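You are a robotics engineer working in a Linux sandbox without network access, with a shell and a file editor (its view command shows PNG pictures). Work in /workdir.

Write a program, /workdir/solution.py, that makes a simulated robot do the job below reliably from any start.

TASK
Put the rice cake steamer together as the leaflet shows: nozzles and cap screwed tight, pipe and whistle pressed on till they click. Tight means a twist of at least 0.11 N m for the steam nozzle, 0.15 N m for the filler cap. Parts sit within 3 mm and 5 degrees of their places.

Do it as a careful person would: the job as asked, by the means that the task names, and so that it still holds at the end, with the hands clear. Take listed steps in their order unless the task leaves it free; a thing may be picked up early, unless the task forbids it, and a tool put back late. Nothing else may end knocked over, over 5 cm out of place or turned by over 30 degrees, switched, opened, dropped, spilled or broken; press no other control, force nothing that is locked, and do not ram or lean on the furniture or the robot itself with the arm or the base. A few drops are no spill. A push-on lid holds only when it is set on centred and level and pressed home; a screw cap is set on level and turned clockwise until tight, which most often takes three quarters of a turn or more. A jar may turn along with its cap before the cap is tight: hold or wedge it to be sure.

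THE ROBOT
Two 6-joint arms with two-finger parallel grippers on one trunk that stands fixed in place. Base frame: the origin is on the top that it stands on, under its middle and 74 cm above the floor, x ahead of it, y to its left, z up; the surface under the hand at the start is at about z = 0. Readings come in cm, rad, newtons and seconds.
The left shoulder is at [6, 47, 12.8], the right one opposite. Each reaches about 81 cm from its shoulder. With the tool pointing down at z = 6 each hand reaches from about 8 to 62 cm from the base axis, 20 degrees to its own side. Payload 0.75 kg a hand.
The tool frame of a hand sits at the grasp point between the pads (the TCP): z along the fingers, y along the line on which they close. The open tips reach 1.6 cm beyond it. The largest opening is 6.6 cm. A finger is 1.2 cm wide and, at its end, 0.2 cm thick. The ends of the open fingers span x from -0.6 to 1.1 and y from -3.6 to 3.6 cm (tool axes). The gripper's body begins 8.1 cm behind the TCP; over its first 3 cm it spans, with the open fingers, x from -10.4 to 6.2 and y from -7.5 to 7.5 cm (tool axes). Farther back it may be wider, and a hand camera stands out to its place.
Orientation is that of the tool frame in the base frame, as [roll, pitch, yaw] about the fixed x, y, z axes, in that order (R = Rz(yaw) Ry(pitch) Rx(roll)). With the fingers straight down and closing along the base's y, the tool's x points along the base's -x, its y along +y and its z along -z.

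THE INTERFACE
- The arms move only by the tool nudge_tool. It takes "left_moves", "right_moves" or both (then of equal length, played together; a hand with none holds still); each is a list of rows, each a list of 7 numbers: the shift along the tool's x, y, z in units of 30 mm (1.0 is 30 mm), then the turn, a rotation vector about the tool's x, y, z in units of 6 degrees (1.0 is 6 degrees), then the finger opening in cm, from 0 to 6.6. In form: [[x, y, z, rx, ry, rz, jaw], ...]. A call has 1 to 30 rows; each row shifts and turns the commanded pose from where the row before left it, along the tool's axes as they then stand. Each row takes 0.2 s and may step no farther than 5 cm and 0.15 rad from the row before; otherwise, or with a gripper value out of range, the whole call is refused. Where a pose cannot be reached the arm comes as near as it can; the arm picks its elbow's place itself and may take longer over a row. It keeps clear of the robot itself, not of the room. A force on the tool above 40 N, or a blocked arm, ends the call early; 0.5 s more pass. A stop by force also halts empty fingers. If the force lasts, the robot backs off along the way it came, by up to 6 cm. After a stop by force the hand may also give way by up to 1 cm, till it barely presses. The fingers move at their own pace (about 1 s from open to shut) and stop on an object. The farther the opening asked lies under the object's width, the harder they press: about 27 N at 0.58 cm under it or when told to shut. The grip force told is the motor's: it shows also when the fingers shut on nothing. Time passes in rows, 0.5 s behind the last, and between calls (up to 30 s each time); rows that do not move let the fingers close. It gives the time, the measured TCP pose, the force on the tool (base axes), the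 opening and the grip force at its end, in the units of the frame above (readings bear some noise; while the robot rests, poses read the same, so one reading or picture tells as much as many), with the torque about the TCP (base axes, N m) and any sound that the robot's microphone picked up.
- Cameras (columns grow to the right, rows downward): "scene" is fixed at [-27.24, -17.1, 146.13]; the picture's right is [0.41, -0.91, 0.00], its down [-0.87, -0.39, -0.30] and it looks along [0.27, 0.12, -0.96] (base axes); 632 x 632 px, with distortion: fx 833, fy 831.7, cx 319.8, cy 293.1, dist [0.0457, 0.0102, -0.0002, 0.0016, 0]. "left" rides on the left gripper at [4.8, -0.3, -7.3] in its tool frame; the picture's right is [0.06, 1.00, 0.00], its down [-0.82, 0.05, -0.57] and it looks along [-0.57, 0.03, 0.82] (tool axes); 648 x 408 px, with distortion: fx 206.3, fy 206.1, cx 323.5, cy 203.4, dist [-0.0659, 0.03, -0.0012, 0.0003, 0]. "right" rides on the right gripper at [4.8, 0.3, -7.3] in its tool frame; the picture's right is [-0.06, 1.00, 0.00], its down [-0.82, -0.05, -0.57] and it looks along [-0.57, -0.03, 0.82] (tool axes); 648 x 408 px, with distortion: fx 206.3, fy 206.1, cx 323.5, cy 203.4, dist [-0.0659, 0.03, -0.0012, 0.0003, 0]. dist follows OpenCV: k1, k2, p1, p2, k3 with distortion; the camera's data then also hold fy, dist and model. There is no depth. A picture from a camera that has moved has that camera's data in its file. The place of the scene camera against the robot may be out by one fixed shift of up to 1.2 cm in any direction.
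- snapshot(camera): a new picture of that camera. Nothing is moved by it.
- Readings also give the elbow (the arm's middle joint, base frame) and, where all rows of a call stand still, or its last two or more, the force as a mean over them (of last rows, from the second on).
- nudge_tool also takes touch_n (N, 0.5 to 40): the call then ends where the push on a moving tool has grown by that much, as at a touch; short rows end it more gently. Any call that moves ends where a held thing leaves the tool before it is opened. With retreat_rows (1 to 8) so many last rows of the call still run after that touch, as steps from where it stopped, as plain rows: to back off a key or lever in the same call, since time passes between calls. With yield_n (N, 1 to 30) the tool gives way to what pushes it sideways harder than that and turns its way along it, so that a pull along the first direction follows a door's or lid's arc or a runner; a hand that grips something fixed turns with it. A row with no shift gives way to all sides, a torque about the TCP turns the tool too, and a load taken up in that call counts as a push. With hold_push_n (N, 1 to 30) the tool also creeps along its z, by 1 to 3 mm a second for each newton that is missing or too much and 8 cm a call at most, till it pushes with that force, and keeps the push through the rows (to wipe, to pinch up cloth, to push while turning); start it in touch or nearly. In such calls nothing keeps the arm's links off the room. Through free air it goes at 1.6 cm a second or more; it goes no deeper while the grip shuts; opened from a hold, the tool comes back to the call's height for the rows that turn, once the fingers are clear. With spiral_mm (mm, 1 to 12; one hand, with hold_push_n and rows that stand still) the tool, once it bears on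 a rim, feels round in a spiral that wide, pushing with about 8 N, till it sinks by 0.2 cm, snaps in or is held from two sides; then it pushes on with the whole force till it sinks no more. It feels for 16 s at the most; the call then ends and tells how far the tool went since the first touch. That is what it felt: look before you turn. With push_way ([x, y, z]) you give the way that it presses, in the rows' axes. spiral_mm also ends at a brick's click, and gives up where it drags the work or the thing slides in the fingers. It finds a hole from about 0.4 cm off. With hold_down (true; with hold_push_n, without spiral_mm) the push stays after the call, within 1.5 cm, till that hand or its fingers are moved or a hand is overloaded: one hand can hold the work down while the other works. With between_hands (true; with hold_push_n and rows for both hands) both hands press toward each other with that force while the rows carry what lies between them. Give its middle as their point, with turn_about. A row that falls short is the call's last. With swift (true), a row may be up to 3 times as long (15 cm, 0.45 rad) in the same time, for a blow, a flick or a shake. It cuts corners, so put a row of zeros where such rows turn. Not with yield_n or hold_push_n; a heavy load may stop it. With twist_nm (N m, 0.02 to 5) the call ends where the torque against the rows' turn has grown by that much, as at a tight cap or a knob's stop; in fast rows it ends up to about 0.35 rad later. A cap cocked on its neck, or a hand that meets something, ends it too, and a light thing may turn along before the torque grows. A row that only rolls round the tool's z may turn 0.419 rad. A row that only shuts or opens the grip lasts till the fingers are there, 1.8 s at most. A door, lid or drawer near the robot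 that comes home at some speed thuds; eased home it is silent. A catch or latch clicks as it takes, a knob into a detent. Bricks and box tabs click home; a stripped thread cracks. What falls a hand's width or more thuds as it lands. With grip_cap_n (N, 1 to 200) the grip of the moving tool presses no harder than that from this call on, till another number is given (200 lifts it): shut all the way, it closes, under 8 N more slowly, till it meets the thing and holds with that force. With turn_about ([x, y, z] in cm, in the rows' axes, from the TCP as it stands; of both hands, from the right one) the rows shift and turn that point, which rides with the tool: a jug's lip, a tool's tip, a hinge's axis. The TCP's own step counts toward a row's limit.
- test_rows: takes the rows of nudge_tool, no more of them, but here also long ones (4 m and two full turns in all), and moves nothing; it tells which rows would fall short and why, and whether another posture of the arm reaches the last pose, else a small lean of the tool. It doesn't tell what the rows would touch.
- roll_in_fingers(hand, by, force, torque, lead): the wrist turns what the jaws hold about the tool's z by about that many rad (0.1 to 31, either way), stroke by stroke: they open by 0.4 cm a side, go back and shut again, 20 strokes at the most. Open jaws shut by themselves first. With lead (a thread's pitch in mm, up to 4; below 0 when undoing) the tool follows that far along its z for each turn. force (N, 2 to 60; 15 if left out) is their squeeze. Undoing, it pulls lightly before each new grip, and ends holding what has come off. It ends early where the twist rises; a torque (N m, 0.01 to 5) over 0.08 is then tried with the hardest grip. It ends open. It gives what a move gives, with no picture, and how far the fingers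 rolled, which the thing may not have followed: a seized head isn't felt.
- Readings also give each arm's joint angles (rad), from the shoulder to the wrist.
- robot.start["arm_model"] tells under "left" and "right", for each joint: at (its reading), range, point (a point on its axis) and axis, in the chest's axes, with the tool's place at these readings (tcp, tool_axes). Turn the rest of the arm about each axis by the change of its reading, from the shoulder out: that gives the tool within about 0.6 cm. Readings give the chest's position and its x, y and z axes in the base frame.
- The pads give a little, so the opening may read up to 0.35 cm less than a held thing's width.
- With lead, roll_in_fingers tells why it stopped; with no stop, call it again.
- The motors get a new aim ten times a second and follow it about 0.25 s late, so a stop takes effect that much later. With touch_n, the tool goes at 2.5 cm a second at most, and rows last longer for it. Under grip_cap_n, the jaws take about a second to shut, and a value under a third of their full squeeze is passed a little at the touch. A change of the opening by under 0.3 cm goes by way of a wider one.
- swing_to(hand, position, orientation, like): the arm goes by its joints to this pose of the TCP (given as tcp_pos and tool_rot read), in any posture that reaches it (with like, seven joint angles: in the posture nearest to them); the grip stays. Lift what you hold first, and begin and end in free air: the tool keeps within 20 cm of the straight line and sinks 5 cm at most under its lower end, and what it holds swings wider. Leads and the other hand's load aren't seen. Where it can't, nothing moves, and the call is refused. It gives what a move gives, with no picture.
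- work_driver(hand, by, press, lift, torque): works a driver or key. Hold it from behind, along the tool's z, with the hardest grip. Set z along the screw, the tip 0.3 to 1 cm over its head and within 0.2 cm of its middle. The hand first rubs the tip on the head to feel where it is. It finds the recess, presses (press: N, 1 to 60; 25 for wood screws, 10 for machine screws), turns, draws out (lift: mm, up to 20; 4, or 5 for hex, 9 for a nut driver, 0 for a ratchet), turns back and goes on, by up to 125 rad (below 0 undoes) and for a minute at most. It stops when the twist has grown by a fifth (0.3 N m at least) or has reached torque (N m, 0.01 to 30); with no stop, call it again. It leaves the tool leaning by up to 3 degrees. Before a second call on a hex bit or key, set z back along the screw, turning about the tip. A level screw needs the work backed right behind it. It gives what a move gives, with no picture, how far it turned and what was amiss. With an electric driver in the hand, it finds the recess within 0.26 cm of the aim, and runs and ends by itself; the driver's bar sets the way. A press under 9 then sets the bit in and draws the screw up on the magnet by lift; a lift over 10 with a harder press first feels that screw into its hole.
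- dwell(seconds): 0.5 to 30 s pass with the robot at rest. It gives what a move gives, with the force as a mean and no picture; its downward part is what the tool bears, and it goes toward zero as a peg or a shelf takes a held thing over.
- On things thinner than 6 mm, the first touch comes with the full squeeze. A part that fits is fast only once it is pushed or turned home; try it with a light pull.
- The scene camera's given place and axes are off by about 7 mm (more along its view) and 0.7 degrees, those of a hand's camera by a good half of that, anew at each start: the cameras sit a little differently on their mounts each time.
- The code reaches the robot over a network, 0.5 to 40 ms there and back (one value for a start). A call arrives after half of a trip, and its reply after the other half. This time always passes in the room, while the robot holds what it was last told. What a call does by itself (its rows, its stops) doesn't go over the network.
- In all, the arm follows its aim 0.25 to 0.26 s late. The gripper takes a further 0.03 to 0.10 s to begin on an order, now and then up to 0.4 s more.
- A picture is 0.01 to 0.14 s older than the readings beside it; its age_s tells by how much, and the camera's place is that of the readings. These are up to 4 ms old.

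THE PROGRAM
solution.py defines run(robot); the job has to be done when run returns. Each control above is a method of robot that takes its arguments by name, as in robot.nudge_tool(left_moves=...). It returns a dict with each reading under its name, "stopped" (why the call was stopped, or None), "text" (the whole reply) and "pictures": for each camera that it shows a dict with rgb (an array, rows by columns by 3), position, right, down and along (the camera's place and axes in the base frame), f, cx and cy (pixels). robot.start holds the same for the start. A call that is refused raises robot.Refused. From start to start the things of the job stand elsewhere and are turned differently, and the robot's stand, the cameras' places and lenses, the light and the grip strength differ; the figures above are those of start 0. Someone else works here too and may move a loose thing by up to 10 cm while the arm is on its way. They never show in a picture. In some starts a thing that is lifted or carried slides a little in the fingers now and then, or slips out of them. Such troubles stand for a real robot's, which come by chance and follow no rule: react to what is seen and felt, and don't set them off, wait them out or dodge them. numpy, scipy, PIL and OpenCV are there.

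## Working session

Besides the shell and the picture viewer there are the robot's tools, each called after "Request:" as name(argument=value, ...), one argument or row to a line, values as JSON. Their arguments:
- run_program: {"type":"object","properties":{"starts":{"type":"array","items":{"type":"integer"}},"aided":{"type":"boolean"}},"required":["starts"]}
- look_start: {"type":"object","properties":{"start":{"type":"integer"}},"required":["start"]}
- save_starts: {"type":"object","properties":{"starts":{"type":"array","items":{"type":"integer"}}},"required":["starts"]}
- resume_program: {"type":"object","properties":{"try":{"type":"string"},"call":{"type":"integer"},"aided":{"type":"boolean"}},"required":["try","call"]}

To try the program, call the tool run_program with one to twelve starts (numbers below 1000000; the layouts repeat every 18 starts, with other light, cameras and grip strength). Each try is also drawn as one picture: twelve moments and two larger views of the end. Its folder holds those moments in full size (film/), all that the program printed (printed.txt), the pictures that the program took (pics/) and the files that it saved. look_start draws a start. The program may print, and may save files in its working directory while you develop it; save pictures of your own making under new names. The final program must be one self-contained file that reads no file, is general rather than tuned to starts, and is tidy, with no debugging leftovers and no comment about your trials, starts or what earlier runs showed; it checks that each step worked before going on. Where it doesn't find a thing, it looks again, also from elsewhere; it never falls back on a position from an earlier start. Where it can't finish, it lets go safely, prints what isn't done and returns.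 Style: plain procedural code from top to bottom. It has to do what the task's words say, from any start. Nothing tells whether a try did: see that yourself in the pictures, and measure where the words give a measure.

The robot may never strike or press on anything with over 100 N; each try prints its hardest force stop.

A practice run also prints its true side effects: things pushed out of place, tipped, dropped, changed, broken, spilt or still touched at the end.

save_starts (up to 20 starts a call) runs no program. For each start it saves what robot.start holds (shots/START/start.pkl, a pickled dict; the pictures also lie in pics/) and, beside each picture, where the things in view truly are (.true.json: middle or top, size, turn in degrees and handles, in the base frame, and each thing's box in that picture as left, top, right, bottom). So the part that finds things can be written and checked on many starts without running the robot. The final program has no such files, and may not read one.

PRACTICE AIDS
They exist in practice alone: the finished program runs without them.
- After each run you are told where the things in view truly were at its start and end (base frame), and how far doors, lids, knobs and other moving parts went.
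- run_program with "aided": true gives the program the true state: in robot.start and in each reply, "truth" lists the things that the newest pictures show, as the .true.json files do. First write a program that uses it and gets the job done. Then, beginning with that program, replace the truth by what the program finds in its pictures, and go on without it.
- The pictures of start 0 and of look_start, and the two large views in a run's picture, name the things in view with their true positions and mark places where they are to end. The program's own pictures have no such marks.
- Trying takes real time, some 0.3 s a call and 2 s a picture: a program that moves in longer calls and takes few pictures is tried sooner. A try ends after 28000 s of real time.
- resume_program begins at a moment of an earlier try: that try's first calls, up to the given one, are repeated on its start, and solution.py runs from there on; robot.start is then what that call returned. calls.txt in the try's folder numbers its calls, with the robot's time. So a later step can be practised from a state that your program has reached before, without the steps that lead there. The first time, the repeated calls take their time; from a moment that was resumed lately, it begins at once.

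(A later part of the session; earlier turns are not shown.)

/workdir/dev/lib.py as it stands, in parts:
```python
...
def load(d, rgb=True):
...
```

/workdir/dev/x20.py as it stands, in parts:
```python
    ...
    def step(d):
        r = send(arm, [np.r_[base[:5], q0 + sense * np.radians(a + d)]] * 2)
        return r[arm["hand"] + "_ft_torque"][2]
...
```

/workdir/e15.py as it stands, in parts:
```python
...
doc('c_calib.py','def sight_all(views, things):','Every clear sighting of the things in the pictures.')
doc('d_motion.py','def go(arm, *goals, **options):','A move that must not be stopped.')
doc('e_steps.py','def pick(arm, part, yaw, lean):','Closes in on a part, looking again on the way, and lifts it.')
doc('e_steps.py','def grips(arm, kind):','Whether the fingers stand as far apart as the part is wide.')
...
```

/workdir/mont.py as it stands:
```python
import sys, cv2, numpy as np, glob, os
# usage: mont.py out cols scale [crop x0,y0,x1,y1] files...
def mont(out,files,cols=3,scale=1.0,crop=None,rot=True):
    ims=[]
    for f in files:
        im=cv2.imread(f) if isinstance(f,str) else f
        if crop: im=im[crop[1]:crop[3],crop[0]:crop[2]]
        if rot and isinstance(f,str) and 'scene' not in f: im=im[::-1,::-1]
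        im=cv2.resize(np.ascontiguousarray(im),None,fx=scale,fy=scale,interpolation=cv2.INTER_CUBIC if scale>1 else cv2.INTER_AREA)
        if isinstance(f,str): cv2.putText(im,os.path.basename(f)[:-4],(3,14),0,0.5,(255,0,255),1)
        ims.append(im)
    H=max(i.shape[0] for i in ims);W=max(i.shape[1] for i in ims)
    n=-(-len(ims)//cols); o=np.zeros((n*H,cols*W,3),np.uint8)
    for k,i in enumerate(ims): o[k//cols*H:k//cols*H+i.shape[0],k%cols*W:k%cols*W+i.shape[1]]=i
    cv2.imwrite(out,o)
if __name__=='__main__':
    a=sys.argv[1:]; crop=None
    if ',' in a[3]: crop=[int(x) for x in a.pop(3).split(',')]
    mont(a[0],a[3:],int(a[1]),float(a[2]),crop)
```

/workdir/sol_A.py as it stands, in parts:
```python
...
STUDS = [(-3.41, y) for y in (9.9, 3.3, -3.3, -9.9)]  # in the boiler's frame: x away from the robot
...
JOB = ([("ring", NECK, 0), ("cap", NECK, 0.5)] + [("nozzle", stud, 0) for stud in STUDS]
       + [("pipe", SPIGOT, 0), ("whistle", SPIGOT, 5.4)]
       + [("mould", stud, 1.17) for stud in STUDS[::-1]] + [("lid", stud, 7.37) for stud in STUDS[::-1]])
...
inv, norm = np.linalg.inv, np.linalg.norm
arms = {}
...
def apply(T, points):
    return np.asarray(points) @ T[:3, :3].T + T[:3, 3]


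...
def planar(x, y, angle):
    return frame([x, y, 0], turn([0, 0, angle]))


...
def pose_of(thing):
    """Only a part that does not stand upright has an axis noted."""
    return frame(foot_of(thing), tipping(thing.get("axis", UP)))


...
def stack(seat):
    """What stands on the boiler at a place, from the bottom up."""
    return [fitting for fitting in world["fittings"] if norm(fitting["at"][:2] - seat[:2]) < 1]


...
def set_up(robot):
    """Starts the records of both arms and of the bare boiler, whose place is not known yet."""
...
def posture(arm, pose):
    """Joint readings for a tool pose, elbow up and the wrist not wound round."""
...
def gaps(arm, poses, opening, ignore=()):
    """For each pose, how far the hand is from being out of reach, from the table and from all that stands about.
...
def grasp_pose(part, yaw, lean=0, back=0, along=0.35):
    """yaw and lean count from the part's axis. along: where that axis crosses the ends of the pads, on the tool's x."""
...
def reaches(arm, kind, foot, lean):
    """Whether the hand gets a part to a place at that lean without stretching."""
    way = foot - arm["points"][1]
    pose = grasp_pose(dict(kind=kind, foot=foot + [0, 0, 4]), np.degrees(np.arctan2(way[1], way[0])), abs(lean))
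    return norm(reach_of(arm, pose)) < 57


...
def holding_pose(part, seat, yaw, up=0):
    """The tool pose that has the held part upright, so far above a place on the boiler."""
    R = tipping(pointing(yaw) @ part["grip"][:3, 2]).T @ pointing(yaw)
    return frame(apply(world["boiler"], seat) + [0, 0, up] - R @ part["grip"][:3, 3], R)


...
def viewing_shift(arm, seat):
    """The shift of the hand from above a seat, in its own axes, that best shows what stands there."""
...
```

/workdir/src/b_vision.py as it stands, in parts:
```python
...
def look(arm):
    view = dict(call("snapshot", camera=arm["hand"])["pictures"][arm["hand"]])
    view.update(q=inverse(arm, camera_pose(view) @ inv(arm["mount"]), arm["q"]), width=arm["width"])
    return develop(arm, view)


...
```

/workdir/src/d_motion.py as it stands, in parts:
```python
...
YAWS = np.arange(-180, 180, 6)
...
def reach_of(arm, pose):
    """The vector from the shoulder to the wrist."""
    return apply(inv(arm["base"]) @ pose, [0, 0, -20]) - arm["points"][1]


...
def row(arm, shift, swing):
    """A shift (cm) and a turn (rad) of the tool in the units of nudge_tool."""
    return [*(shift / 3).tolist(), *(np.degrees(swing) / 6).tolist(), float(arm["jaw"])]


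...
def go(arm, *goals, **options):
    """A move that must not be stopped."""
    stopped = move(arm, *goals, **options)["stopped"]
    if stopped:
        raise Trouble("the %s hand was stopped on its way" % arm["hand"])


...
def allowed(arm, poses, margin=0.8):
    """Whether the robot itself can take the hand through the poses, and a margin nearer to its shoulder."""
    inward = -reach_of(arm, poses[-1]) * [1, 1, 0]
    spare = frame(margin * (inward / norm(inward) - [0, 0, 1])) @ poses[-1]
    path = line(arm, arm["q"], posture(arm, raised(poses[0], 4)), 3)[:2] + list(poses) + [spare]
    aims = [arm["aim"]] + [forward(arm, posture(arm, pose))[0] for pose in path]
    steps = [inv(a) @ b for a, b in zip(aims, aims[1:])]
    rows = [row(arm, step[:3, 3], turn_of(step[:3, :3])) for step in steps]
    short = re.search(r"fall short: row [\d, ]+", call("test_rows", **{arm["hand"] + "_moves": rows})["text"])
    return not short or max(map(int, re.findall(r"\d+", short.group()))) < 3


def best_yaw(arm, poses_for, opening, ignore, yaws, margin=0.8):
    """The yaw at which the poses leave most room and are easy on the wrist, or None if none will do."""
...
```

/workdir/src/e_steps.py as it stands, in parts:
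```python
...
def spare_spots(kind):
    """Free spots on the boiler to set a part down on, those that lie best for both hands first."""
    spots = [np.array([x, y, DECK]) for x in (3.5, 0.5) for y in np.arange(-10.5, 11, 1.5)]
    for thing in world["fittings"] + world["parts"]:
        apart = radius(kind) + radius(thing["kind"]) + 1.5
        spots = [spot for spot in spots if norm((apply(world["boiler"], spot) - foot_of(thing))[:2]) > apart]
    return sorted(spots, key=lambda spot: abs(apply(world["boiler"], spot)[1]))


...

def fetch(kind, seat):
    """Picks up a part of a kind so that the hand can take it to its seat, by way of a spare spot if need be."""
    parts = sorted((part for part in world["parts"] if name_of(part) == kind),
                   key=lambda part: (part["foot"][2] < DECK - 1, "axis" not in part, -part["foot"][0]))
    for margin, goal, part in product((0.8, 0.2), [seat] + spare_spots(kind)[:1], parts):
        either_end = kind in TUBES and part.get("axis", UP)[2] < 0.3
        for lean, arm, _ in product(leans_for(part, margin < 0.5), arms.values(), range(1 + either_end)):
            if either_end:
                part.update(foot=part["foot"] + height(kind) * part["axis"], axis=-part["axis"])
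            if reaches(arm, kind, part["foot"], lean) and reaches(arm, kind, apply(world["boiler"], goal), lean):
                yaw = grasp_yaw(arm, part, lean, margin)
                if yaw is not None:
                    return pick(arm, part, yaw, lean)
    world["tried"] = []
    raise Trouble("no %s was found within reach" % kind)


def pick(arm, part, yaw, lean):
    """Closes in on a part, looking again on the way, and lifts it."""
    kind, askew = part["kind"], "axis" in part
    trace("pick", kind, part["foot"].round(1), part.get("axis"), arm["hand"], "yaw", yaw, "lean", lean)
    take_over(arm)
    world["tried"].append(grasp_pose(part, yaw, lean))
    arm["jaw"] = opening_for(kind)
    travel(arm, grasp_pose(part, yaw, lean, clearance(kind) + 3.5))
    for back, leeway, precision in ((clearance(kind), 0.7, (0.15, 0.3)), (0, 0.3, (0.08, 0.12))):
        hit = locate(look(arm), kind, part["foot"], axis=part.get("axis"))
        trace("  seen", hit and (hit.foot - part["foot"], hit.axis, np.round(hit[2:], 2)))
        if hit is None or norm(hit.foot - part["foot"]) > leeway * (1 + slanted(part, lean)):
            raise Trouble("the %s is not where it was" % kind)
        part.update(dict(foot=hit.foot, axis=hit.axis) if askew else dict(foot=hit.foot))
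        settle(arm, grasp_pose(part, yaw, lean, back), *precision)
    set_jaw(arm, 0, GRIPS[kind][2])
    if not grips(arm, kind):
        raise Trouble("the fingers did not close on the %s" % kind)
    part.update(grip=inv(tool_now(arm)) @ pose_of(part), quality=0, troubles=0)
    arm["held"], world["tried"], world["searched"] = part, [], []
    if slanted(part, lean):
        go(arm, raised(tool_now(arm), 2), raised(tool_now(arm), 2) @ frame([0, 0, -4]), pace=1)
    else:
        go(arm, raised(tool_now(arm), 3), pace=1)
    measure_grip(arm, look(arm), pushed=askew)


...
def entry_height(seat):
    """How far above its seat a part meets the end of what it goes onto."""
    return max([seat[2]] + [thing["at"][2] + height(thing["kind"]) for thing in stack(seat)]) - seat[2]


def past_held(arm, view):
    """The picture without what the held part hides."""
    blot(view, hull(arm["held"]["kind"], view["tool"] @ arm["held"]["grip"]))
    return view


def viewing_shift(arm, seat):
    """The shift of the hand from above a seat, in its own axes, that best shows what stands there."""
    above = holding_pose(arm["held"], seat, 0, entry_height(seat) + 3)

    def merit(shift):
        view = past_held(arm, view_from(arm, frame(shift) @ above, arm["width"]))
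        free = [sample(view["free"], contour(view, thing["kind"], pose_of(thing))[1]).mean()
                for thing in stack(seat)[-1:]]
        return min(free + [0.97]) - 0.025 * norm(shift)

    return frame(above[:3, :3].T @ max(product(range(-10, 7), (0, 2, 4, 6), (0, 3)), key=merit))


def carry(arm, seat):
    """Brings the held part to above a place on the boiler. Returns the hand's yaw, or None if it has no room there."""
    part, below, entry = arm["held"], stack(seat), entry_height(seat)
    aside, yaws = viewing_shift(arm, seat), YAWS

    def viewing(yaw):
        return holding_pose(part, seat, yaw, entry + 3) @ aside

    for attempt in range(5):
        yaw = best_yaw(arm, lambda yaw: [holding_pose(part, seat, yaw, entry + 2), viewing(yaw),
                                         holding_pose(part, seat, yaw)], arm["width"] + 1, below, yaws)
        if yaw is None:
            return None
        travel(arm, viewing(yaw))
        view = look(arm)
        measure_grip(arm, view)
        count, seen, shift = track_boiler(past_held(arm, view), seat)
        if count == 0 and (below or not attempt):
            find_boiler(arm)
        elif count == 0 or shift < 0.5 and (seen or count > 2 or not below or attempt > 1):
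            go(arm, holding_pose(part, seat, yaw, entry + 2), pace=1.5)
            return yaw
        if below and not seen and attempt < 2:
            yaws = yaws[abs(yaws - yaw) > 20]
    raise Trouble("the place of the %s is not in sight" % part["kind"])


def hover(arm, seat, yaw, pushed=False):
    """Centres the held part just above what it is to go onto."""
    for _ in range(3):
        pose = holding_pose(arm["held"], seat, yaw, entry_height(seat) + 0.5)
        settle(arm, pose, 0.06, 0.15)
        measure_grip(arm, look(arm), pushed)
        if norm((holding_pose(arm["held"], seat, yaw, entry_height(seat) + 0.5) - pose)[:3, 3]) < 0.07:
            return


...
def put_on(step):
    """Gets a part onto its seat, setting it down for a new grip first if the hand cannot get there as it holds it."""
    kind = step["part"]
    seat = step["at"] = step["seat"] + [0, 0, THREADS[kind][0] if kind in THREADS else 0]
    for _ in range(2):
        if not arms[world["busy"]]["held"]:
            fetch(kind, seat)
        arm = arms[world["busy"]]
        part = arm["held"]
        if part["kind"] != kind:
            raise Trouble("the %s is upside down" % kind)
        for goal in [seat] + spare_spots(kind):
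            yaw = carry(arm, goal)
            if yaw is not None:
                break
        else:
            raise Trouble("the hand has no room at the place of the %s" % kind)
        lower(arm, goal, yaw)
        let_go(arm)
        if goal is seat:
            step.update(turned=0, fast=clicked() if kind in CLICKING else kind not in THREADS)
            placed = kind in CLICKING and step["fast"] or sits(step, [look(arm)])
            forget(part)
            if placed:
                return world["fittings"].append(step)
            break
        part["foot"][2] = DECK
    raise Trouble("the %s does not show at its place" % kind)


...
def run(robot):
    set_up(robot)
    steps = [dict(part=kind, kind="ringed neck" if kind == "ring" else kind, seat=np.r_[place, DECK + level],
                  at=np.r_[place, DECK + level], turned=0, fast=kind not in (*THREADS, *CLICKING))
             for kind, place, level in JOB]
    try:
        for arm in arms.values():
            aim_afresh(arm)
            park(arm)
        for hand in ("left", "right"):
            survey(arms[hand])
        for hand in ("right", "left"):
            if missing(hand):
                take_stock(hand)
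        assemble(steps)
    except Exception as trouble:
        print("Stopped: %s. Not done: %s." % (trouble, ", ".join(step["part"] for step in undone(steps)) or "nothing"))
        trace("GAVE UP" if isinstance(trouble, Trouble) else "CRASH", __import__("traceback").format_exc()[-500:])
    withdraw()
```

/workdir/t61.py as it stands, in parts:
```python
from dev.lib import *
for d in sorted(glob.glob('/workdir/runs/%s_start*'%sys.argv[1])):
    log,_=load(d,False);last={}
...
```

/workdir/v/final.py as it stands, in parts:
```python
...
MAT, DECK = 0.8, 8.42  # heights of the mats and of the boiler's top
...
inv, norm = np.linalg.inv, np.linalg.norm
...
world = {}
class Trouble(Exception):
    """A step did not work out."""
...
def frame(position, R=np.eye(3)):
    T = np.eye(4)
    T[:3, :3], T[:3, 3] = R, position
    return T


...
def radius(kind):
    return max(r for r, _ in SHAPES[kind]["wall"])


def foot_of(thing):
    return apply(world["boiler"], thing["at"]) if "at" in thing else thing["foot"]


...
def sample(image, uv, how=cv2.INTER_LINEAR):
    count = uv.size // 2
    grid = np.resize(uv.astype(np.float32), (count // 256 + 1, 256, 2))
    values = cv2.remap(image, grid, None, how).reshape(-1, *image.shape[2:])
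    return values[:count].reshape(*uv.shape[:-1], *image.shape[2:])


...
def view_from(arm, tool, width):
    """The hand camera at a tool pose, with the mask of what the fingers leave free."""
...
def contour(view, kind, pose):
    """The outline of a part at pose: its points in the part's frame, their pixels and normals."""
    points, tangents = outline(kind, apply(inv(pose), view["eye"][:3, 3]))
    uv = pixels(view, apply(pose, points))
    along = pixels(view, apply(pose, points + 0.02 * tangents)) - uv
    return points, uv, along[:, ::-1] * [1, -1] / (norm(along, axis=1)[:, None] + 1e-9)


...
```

```bash
cd /workdir && cat > t80.py <<'E'
import pickle, numpy as np, sys
np.set_printoptions(precision=2, suppress=True, linewidth=160)
import importlib.util
spec=importlib.util.spec_from_file_location('s', sys.argv[1] if len(sys.argv)>1 else 'sol_A.py'); S=importlib.util.module_from_spec(spec); spec.loader.exec_module(S)
class R: 
    start=pickle.load(open('shots/79/start.pkl','rb'))
    class Refused(Exception): pass
S.set_up(R)
w=S.world; arm=S.arms['left']
print(arm['points'])
w['boiler']=S.planar(14.9,3.6,np.radians(-88+90))
for kind,place,level in S.JOB[:-4]:
    w['fittings'].append(dict(part=kind,kind='ringed neck' if kind=='ring' else kind,at=np.r_[place,S.DECK+level]))
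seat=np.r_[S.STUDS[-1],S.DECK+7.37]
print(S.apply(w['boiler'],seat))
for lean in (0,15,25,35):
    part=dict(kind='lid',foot=np.array([28.1,26.3,0.8]))
    part['grip']=S.inv(S.grasp_pose(part,-40,lean))@S.pose_of(part)
    arm['held']=part; arm['width']=1.6
    aside=S.viewing_shift(arm,seat)
    print('lean',lean,'reaches',S.reaches(arm,'lid',S.apply(w['boiler'],seat),lean),'aside',aside[:3,3])
    for yaw in range(-180,180,12):
        poses=[S.holding_pose(part,seat,yaw,2.8),S.holding_pose(part,seat,yaw,3.8)@aside,S.holding_pose(part,seat,yaw)]
        q=S.posture(arm,poses[0]); g=S.gaps(arm,poses,2.6,S.stack(seat))
        if g[0,0]>-1: print('  ',yaw,q,'reach',g[:,0],'min',g[:,1:].min(1),g[:,1:].argmin(1))
E
python3 t80.py
```

```text
[[ 6.   47.    8.01]
 [ 6.   47.   12.81]
 [14.24 36.75 40.43]
 [26.62 21.33 43.45]
 [32.81 13.63 44.96]
 [32.72 13.73 34.49]]
[11.84 -6.41 15.79]
lean 0 reaches False aside [-3.  2.  0.]
lean 15 reaches True aside [-2.9   0.    0.78]
   -156 [ 1.37  0.7   0.56  0.26  1.82 -1.28] reach [-0.11 -1.22  1.18] min [2.6  2.8  2.24] [19  2 19]
   -144 [ 1.37  0.62  0.7   0.24  1.71 -1.09] reach [ 0.8  -0.84  2.11] min [2.59 2.38 2.22] [19  2 19]
   -132 [ 1.38  0.56  0.8   0.21  1.62 -0.89] reach [ 1.62 -0.5   2.95] min [2.48 2.83 2.3 ] [19  2 19]
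   -120 [ 1.4   0.52  0.87  0.17  1.55 -0.68] reach [ 2.31 -0.22  3.65] min [2.5  3.34 2.5 ] [19  2 19]
   -108 [ 1.42  0.49  0.92  0.12  1.5  -0.46] reach [ 2.83 -0.    4.18] min [2.65 3.19 2.65] [19  2 19]
   -96 [ 1.44  0.47  0.95  0.06  1.47 -0.24] reach [3.16 0.13 4.52] min [2.44 2.85 2.44] [2 2 2]
   -84 [ 1.46  0.47  0.96  0.    1.45 -0.01] reach [3.27 0.17 4.64] min [1.48 3.24 1.48] [2 2 2]
   -72 [ 1.48  0.47  0.95 -0.06  1.46  0.23] reach [3.17 0.13 4.53] min [1.57 4.27 1.57] [2 2 2]
   -60 [ 1.5   0.49  0.92 -0.11  1.5   0.45] reach [2.85 0.   4.2 ] min [2.69 5.31 2.67] [19 19 19]
   -48 [ 1.52  0.52  0.87 -0.16  1.55  0.67] reach [ 2.33 -0.21  3.68] min [2.52 4.71 2.37] [19 18 19]
   -36 [ 1.54  0.56  0.8  -0.21  1.62  0.88] reach [ 1.65 -0.49  2.98] min [2.29 4.04 2.22] [ 2 18 19]
   -24 [ 1.55  0.62  0.7  -0.24  1.7   1.08] reach [ 0.84 -0.82  2.14] min [2.44 3.52 2.22] [ 2 18 19]
   -12 [ 1.56  0.69  0.57 -0.26  1.81  1.27] reach [-0.07 -1.2   1.22] min [2.36 3.03 2.36] [ 2 18  2]
lean 25 reaches True aside [-1.27  0.   -2.72]
   -168 [ 1.3   0.78  0.45  0.46  1.91 -1.48] reach [-0.63 -2.55  0.59] min [2.48 5.84 2.45] [19  2 19]
   -156 [ 1.3   0.63  0.72  0.43  1.71 -1.35] reach [ 1.   -0.97  2.25] min [2.6  6.   2.19] [19 19 19]
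   -144 [ 1.31  0.53  0.89  0.4   1.55 -1.18] reach [2.56 0.54 3.85] min [2.59 5.63 2.08] [19  2 19]
   -132 [ 1.33  0.45  1.02  0.36  1.42 -0.99] reach [3.99 1.91 5.31] min [2.48 4.38 2.15] [19  2 19]
   -120 [ 1.35  0.39  1.12  0.3   1.31 -0.77] reach [5.2  3.08 6.55] min [2.5  3.54 2.37] [19  2 19]
   -108 [ 1.38  0.35  1.18  0.22  1.23 -0.54] reach [6.12 3.97 7.5 ] min [2.65 3.2  2.65] [19  2 19]
   -96 [ 1.42  0.32  1.22  0.12  1.18 -0.28] reach [6.7  4.53 8.1 ] min [2.45 2.45 2.45] [2 2 2]
   -84 [ 1.46  0.32  1.23  0.    1.16 -0.01] reach [6.91 4.72 8.31] min [1.1 1.1 1.1] [2 2 2]
   -72 [ 1.5   0.32  1.22 -0.11  1.17  0.27] reach [6.72 4.54 8.11] min [0.21 0.21 0.21] [2 2 2]
   -60 [ 1.54  0.35  1.18 -0.21  1.23  0.52] reach [6.15 4.   7.53] min [0.94 0.94 0.94] [2 2 2]
   -48 [ 1.57  0.39  1.12 -0.3   1.31  0.76] reach [5.24 3.12 6.59] min [1.68 1.68 1.68] [2 2 2]
   -36 [ 1.6   0.45  1.02 -0.36  1.42  0.98] reach [4.04 1.97 5.37] min [0.97 0.97 0.97] [2 2 2]
   -24 [ 1.61  0.53  0.9  -0.4   1.55  1.17] reach [2.62 0.6  3.91] min [1.11 1.11 1.11] [2 2 2]
   -12 [ 1.62  0.62  0.73 -0.43  1.7   1.34] reach [ 1.06 -0.91  2.32] min [1.13 1.13 1.13] [2 2 2]
   0 [ 1.63  0.77  0.46 -0.46  1.9   1.47] reach [-0.57 -2.49  0.65] min [1.89 1.89 1.89] [2 2 2]
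lean 35 reaches True aside [-0.08  2.   -3.6 ]
   -168 [ 1.24  0.75  0.55  0.63  1.86 -1.52] reach [-0.14 -3.95  1.01] min [2.48 6.   2.45] [19 19 19]
   -156 [ 1.24  0.59  0.85  0.61  1.63 -1.43] reach [ 2.13 -1.38  3.33] min [2.6  6.   2.16] [19 19 19]
   -144 [ 1.25  0.47  1.05  0.58  1.44 -1.29] reach [4.34 1.2  5.58] min [2.59 6.   2.  ] [19 19 19]
   -132 [ 1.27  0.38  1.2   0.54  1.27 -1.12] reach [6.37 3.67 7.66] min [2.48 6.   2.03] [19 19 19]
   -120 [ 1.3   0.3   1.31  0.47  1.12 -0.91] reach [8.12 5.92 9.45] min [2.5  6.   2.23] [19 19 19]
   -108 [ 1.35  0.25  1.39  0.36  0.99 -0.66] reach [ 9.46  7.8  10.84] min [2.65 5.54 2.57] [19  2 19]
   -96 [ 1.4   0.21  1.44  0.2   0.9  -0.35] reach [10.32  9.19 11.72] min [2.46 4.45 2.46] [2 2 2]
   -84 [ 1.46  0.2   1.46  0.    0.87 -0.01] reach [10.62  9.98 12.03] min [1.1 3.1 1.1] [2 2 2]
   -72 [ 1.52  0.21  1.44 -0.19  0.9   0.34] reach [10.34 10.11 11.74] min [-0.6   1.23 -0.6 ] [2 2 2]
   -60 [ 1.58  0.24  1.4  -0.35  0.99  0.65] reach [ 9.51  9.57 10.88] min [-0.57 -0.93 -0.57] [2 2 2]
   -48 [ 1.62  0.3   1.32 -0.47  1.11  0.9 ] reach [8.18 8.41 9.52] min [-0.05 -1.2  -0.05] [2 2 2]
   -36 [ 1.65  0.37  1.2  -0.54  1.26  1.11] reach [6.45 6.7  7.74] min [-0.24 -1.52 -0.24] [2 2 2]
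   -24 [ 1.68  0.47  1.06 -0.58  1.43  1.28] reach [4.43 4.58 5.67] min [-0.08 -2.03 -0.08] [2 2 2]
   -12 [ 1.69  0.58  0.86 -0.61  1.62  1.42] reach [2.22 2.18 3.42] min [-0.43 -2.42 -0.43] [2 2 2]
   0 [ 1.69  0.75  0.57 -0.63  1.84  1.52] reach [-0.05 -0.38  1.1 ] min [ 0.41 -1.88  0.41] [2 2 2]
```

```bash
cd /workdir && ls runs/046_start77/film | tr '\n' ' '; cat > ends.py <<'E'
import sys,glob,cv2,numpy as np
from mont import mont
ims=[]
for d in sorted(glob.glob('runs/%s_start*'%sys.argv[1]),key=lambda d:int(d.split('start')[1])):
    f=sorted(glob.glob(d+'/film/*'))
    im=cv2.imread(f[-1]); 
    h,w=im.shape[:2]
    c=cv2.resize(im[int(h*.27):int(h*.70),int(w*.15):int(w*.75)],(480,344),interpolation=cv2.INTER_CUBIC)
    cv2.putText(c,d.split('_')[1],(3,16),0,0.6,(255,0,255),2); ims.append(c)
mont('/tmp/ends.png',ims,4,1.0)
E
python3 ends.py 046
```

```text
00_0s.png 01_57s.png 02_111s.png 03_174s.png 04_256s.png 05_362s.png 06_517s.png 07_718s.png 08_988s.png 09_1157s.png 10_1351s.png 11_1508s.png 
```

View /tmp/ends.png

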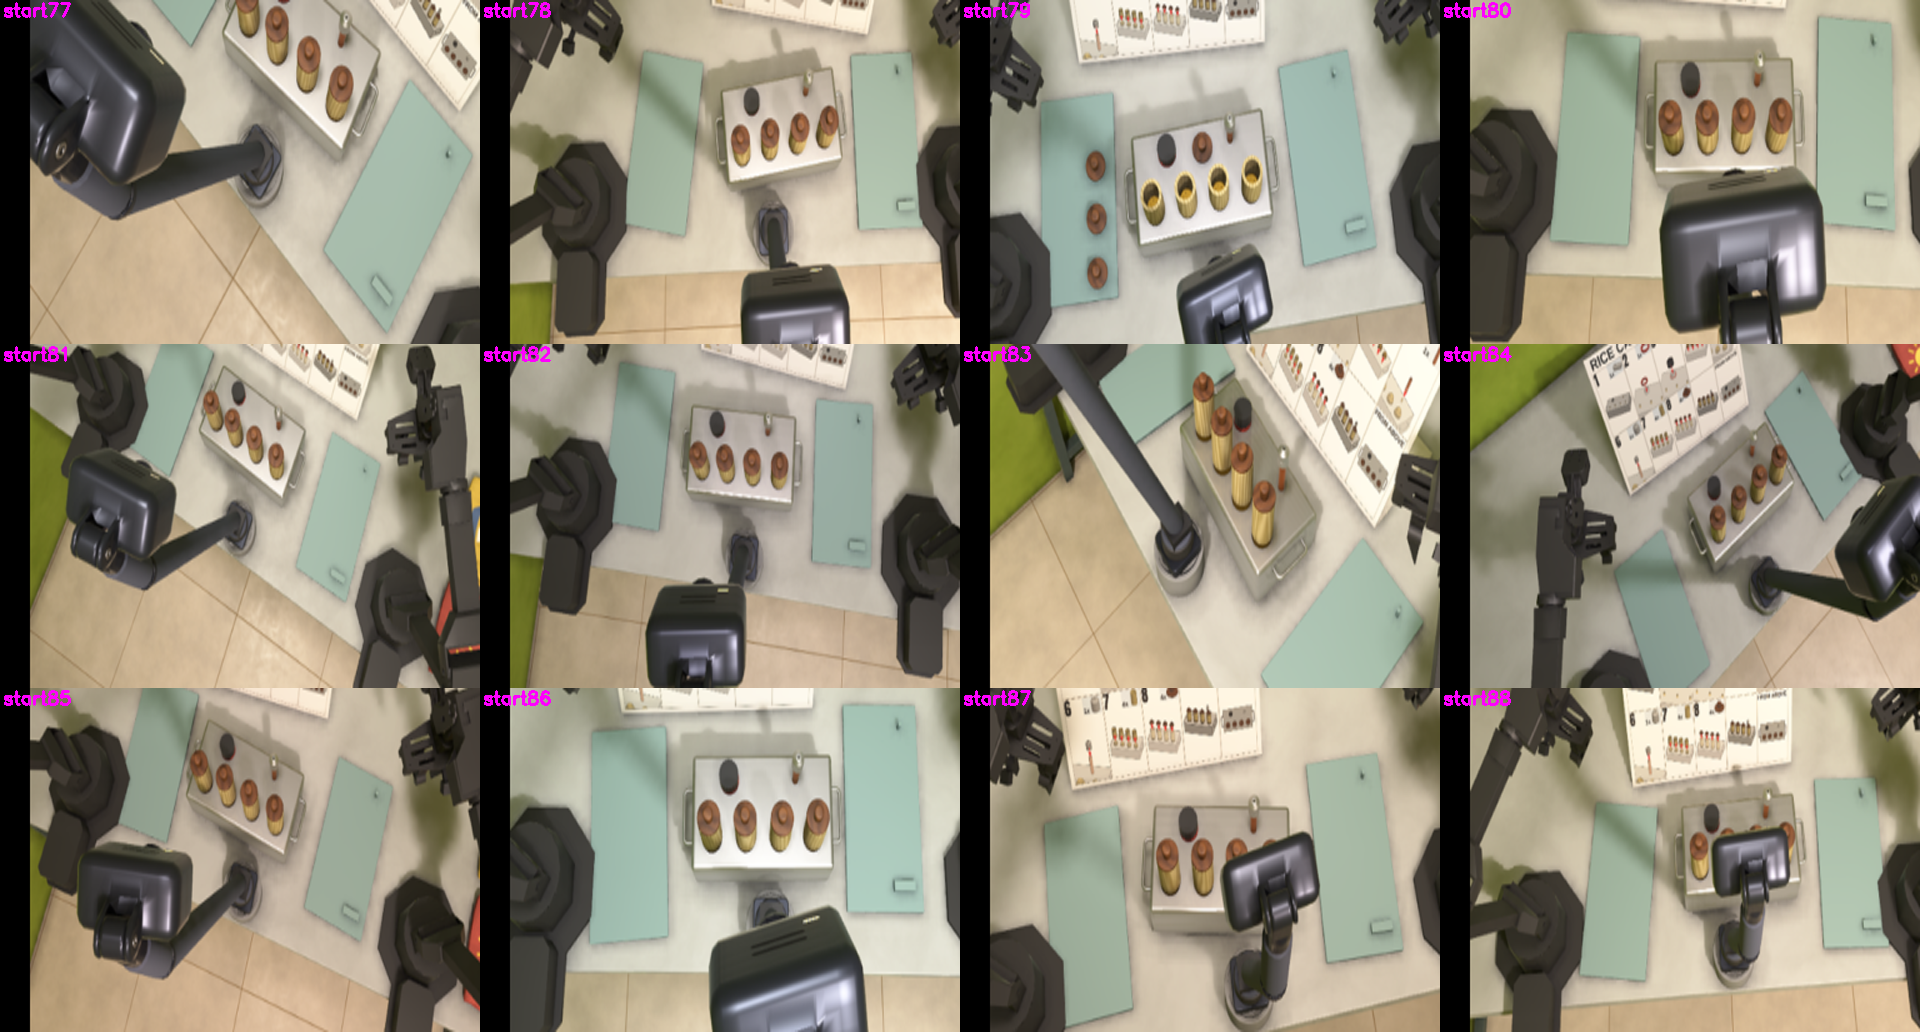

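```bash
cd /workdir && for s in 81 87; do echo == $s; grep -n -B4 -A3 swing_to runs/046_start$s/calls.txt | cut -d: -f2- | sed 's/^[0-9]*-//' | tr '\n' ';' | sed 's/--;/\n/g' | sed 's/nudge_tool/N/g; s/snapshot/S/g; s/test_rows/T/g; s/ s / /g'; echo; done; head -5 runs/046_start81/calls.txt
```

```text
== 81
1 0.8 swing_to;2 3.3 N;3 4.0 swing_to;4 7.3 N;5 8.4 N;6 10.6 N;-;166 322.0 N;167 327.9 N;168 329.6 N;169 331.0 N;170 331.7 swing_to;171 331.8 S;172 333.1 N;173 334.4 N;-;251 498.2 N;252 504.1 N;253 505.9 N;254 506.9 N;255 507.6 swing_to;256 507.6 S;257 509.0 N;258 510.1 N;-;289 550.9 N;290 550.9 S;291 553.1 N;292 558.4 N;293 559.1 swing_to;294 559.1 S;295 560.3 N;296 560.3 S;-;349 707.2 N;350 708.3 N;351 710.0 N;352 711.1 N;353 711.8 swing_to;354 711.8 S;355 713.2 N;356 714.3 N;-;437 882.0 N;438 883.1 N;439 884.6 N;440 887.0 N;441 887.8 swing_to;442 887.8 S;443 889.1 N;444 890.6 N;-;521 1043.8 N;522 1045.6 N;523 1057.7 N;524 1060.0 N;525 1060.8 swing_to;526 1060.8 S;527 1062.1 N;528 1067.5 N;-;750 1224.2 S;751 1226.0 N;752 1227.9 N;753 1229.9 N;754 1230.7 swing_to;755 1231.8 N;756 1233.5 N;757 1235.6 N;
== 87
1 0.8 swing_to;2 3.3 N;3 4.0 swing_to;4 7.3 N;5 8.4 N;6 10.6 N;-;168 337.0 N;169 338.2 N;170 339.7 N;171 340.9 N;172 341.6 swing_to;173 341.6 S;174 343.4 N;175 344.5 N;-;190 363.2 S;191 365.0 N;192 367.0 N;193 369.6 N;194 370.3 swing_to;195 371.4 N;196 373.1 N;197 375.2 N;-;308 607.1 N;309 608.3 N;310 610.0 N;311 611.0 N;312 611.7 swing_to;313 611.7 S;314 613.5 N;315 614.6 N;-;394 781.0 N;395 782.7 N;396 791.6 N;397 794.6 N;398 795.3 swing_to;399 795.3 S;400 796.7 N;401 802.5 N;-;476 946.4 N;477 947.9 N;478 954.4 N;479 957.3 N;480 958.0 swing_to;481 958.0 S;482 959.3 N;483 964.9 N;-;569 1133.4 N;570 1134.5 N;571 1136.2 N;572 1137.2 N;573 1137.9 swing_to;574 1137.9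 S;575 1139.3 N;576 1140.4 N;-;723 1328.7 N;724 1328.7 S;725 1329.2 T;726 1334.2 N;727 1335.0 swing_to;728 1336.1 N;729 1337.8 N;730 1340.2 N;
1 0.8 s swing_to
2 3.3 s nudge_tool
3 4.0 s swing_to
4 7.3 s nudge_tool
5 8.4 s nudge_tool
```

```bash
cd /workdir && cat > around.py <<'E'
import sys,glob,json
from mont import mont
# around.py run call before after : pictures around a call
def pics(run):
    calls=[l.split() for l in open(f'runs/{run}/calls.txt')]
    snaps=[int(c[0]) for c in calls if c[3]=='snapshot']
    files=sorted([f for f in glob.glob(f'runs/{run}/pics/*.png') if not f.split('/')[-1].startswith('000')],key=lambda f:int(f.split('/')[-1].split('_')[0]))
    assert len(snaps)==len(files),(len(snaps),len(files))
    return list(zip(snaps,files))
if __name__=='__main__':
    out=[]
    for spec in sys.argv[1:]:
        run,call,b,a=spec.split(':'); P=pics(run); k=sum(c<int(call) for c,_ in P)
        sel=P[k-int(b):k+int(a)]; out+=[f for _,f in sel]
        for c,f in sel: d=json.load(open(f[:-3]+'json')); print(run,c,f.split('/')[-1],d['position'],d['along'])
    mont('/tmp/a.png',out,4,0.6)
E
python3 around.py 046_start81:754:2:2 046_start87:194:2:2 046_start87:727:2:6
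```

```text
046_start81 748 801_left.png [10.32, 37.32, 22.71] [0.1953, -0.2809, -0.9397]
046_start81 750 803_left.png [10.37, 37.44, 19.22] [0.1924, -0.2838, -0.9394]
046_start81 760 813_left.png [16.54, 9.1, 31.57] [0.0687, -0.5706, -0.8183]
046_start81 763 816_left.png [15.35, 3.32, 30.76] [0.453, -0.361, -0.8152]
046_start87 187 215_right.png [19.19, -22.9, 14.85] [0.8491, 0.1111, -0.5164]
046_start87 190 219_right.png [19.29, -22.84, 11.32] [0.8501, 0.1022, -0.5165]
046_start87 200 229_right.png [16.34, -9.35, 29.6] [0.0251, 0.5626, -0.8264]
046_start87 203 233_right.png [14.58, -3.18, 26.65] [0.1287, 0.5413, -0.8309]
046_start87 720 772_left.png [5.66, 37.18, 18.3] [0.0381, -0.5736, -0.8183]
046_start87 724 776_left.png [5.75, 37.51, 17.3] [0.0408, -0.5723, -0.819]
046_start87 733 785_left.png [16.05, 8.56, 31.28] [0.0302, -0.5723, -0.8195]
046_start87 736 789_left.png [14.75, 2.91, 30.24] [0.4218, -0.3729, -0.8265]
046_start87 739 792_left.png [13.47, 22.21, 27.92] [0.0342, -0.8199, -0.5715]
046_start87 742 795_left.png [7.77, 20.1, 27.76] [0.5484, -0.5977, -0.5848]
046_start87 745 798_left.png [18.67, 19.75, 28.89] [-0.4332, -0.5658, -0.7016]
046_start87 748 801_left.png [7.81, 13.15, 28.95] [0.6934, 0.0489, -0.7189]
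```

View /tmp/a.png

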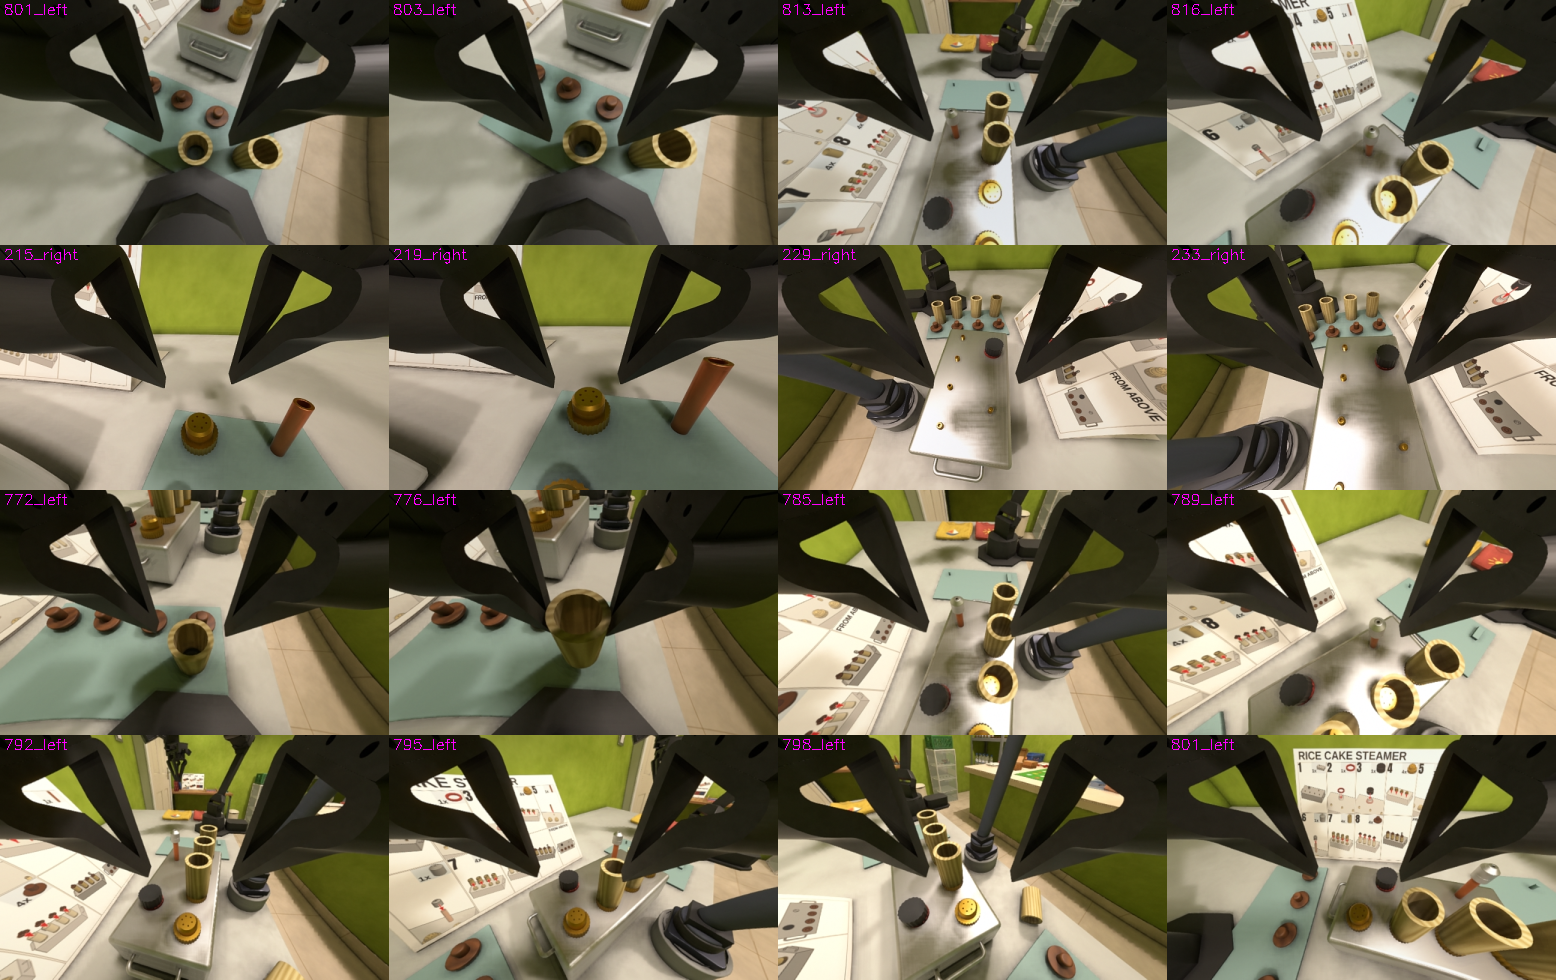

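```bash
cd /workdir && cp -r src src_v7 && cat > /tmp/e1.py <<'E'
import sys; sys.path.insert(0,'/workdir')
from dev.ed import *
sub('e_steps.py',
('''    for thing in world["fittings"] + world["parts"]:
        apart = radius(kind) + radius(thing["kind"]) + 1.5
        spots = [spot for spot in spots if norm((apply(world["boiler"], spot) - foot_of(thing))[:2]) > apart]
''','''    for thing in world["fittings"] + world["parts"]:
        if thing is not arms[world["busy"]]["held"]:
            apart = radius(kind) + radius(thing["kind"]) + 1.5
            spots = [spot for spot in spots if norm((apply(world["boiler"], spot) - foot_of(thing))[:2]) > apart]
'''),
('''def fetch(kind, seat):
    """Picks up a part of a kind so that the hand can take it to its seat, by way of a spare spot if need be."""
''','''def fetch(kind, seat, vain):
    """Picks up a part of a kind so that the hand can take it to its seat, by way of a spare spot if need be.
    vain: the hands and leans that have proved to have no room at the seat."""
'''),
('''            if reaches(arm, kind, part["foot"], lean) and reaches(arm, kind, apply(world["boiler"], goal), lean):
''','''            if goal is seat and (arm["hand"], lean) in vain:
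                continue
            if reaches(arm, kind, part["foot"], lean) and reaches(arm, kind, apply(world["boiler"], goal), lean):
'''),
('''pose_of(part), quality=0, troubles=0)''','''pose_of(part), lean=lean, quality=0, troubles=0)'''),
('''    """The shift of the hand from above a seat, in its own axes, that best shows what stands there."""
    above = holding_pose(arm["held"], seat, 0, entry_height(seat) + 3)

    def merit(shift):
        view = past_held(arm, view_from(arm, frame(shift) @ above, arm["width"]))
        free = [sample(view["free"], contour(view, thing["kind"], pose_of(thing))[1]).mean()
                for thing in stack(seat)[-1:]]
        return min(free + [0.97]) - 0.025 * norm(shift)

    return frame(above[:3, :3].T @ max(product(range(-10, 7), (0, 2, 4, 6), (0, 3)), key=merit))
''','''    """The shift of the hand from above a seat, in its own axes, that best shows what stands there
    without stretching the arm."""
    above = [holding_pose(arm["held"], seat, yaw, entry_height(seat) + 3) for yaw in range(0, 360, 30)]

    def merit(shift):
        view = past_held(arm, view_from(arm, above[0] @ shift, arm["width"]))
        free = [sample(view["free"], contour(view, thing["kind"], pose_of(thing))[1]).mean()
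                for thing in stack(seat)[-1:]]
        stretch = min(max(norm(reach_of(arm, pose)), norm(reach_of(arm, pose @ shift))) for pose in above)
        return min(free + [0.97]) - 0.025 * norm(shift[:3, 3]) - 0.2 * max(0, stretch - 58.5)

    return max((frame(above[0][:3, :3].T @ way) for way in product(range(-10, 7), (0, 2, 4, 6), (0, 3))), key=merit)
'''),
('''    aside, yaws = viewing_shift(arm, seat), YAWS
''','''    asides, yaws = (viewing_shift(arm, seat), np.eye(4)), YAWS
'''),
('''        yaw = best_yaw(arm, lambda yaw: [holding_pose(part, seat, yaw, entry + 2), viewing(yaw),
                                         holding_pose(part, seat, yaw)], arm["width"] + 1, below, yaws)
        if yaw is None:
            return None
''','''        for aside in asides:
            yaw = best_yaw(arm, lambda yaw: [holding_pose(part, seat, yaw, entry + 2), viewing(yaw),
                                             holding_pose(part, seat, yaw)], arm["width"] + 1, below, yaws)
            if yaw is not None:
                break
        else:
            return None
'''),
('''    for _ in range(2):
        if not arms[world["busy"]]["held"]:
            fetch(kind, seat)
''','''    for _ in range(3):
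        if not arms[world["busy"]]["held"]:
            fetch(kind, seat, step["vain"])
'''),
('''            if yaw is not None:
                break
        else:
            raise Trouble("the hand has no room at the place of the %s" % kind)
''','''            if yaw is not None:
                break
            step["vain"].append((arm["hand"], part["lean"]))
        else:
            raise Trouble("the hand has no room at the place of the %s" % kind)
'''),
('''at=np.r_[place, DECK + level], turned=0, fast''','''at=np.r_[place, DECK + level], vain=[], turned=0, fast'''),
)
sub('d_motion.py',('''raise Trouble("the %s hand was stopped on its way" % arm["hand"])''','''raise Trouble("the %s hand was stopped on its way (%s)" % (arm["hand"], stopped))'''))
E
python3 /tmp/e1.py && python3 final.py /tmp/sol_B.py && python3 t80.py /tmp/sol_B.py | grep -A8 "lean 15"; grep -n '"lean"\|lean=' src/*.py | head; grep -n "fetch(" dev/*.py | head
```

```text
1654 lines; over 120: []
lean 15 reaches True aside [-1.93  2.    0.52]
   -156 [ 1.37  0.7   0.56  0.26  1.82 -1.28] reach [-0.11 -2.7   1.18] min [2.6  4.83 2.24] [19  2 19]
   -144 [ 1.37  0.62  0.7   0.24  1.71 -1.09] reach [ 0.8  -2.01  2.11] min [2.59 4.62 2.22] [19  2 19]
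   -132 [ 1.38  0.56  0.8   0.21  1.62 -0.89] reach [ 1.62 -1.31  2.95] min [2.48 4.88 2.3 ] [19  2 19]
   -120 [ 1.4   0.52  0.87  0.17  1.55 -0.68] reach [ 2.31 -0.63  3.65] min [2.5  5.25 2.5 ] [19 19 19]
   -108 [ 1.42  0.49  0.92  0.12  1.5  -0.46] reach [ 2.83 -0.    4.18] min [2.65 5.18 2.65] [19 19 19]
   -96 [ 1.44  0.47  0.95  0.06  1.47 -0.24] reach [3.16 0.55 4.52] min [2.44 4.53 2.44] [2 2 2]
   -84 [ 1.46  0.47  0.96  0.    1.45 -0.01] reach [3.27 1.   4.64] min [1.48 4.18 1.48] [2 2 2]
   -72 [ 1.48  0.47  0.95 -0.06  1.46  0.23] reach [3.17 1.32 4.53] min [1.57 3.7  1.57] [ 2 18  2]
src/a_base.py:111:def pointing(yaw, lean=0):
src/e_steps.py:14:def station(arm, x, y, z, yaw, lean=0):
src/e_steps.py:195:def grasp_pose(part, yaw, lean=0, back=0, along=0.35):
src/e_steps.py:276:    trace("pick", kind, part["foot"].round(1), part.get("axis"), arm["hand"], "yaw", yaw, "lean", lean)
src/e_steps.py:291:    part.update(grip=inv(tool_now(arm)) @ pose_of(part), lean=lean, quality=0, troubles=0)
src/e_steps.py:551:            step["vain"].append((arm["hand"], part["lean"]))
dev/x21.py:9:    fetch("whistle", seat); arm = arms[world["busy"]]; part = arm["held"]
dev/x_drops.py:26:            fetch(kind, seat)
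```

```bash
cd /workdir && python3 final.py && cp solution.py sol_B.py && md5sum solution.py
```

```text
1654 lines; over 120: []
aff0351a128bbb1ff9a5ca1222e0d25c  solution.py
```

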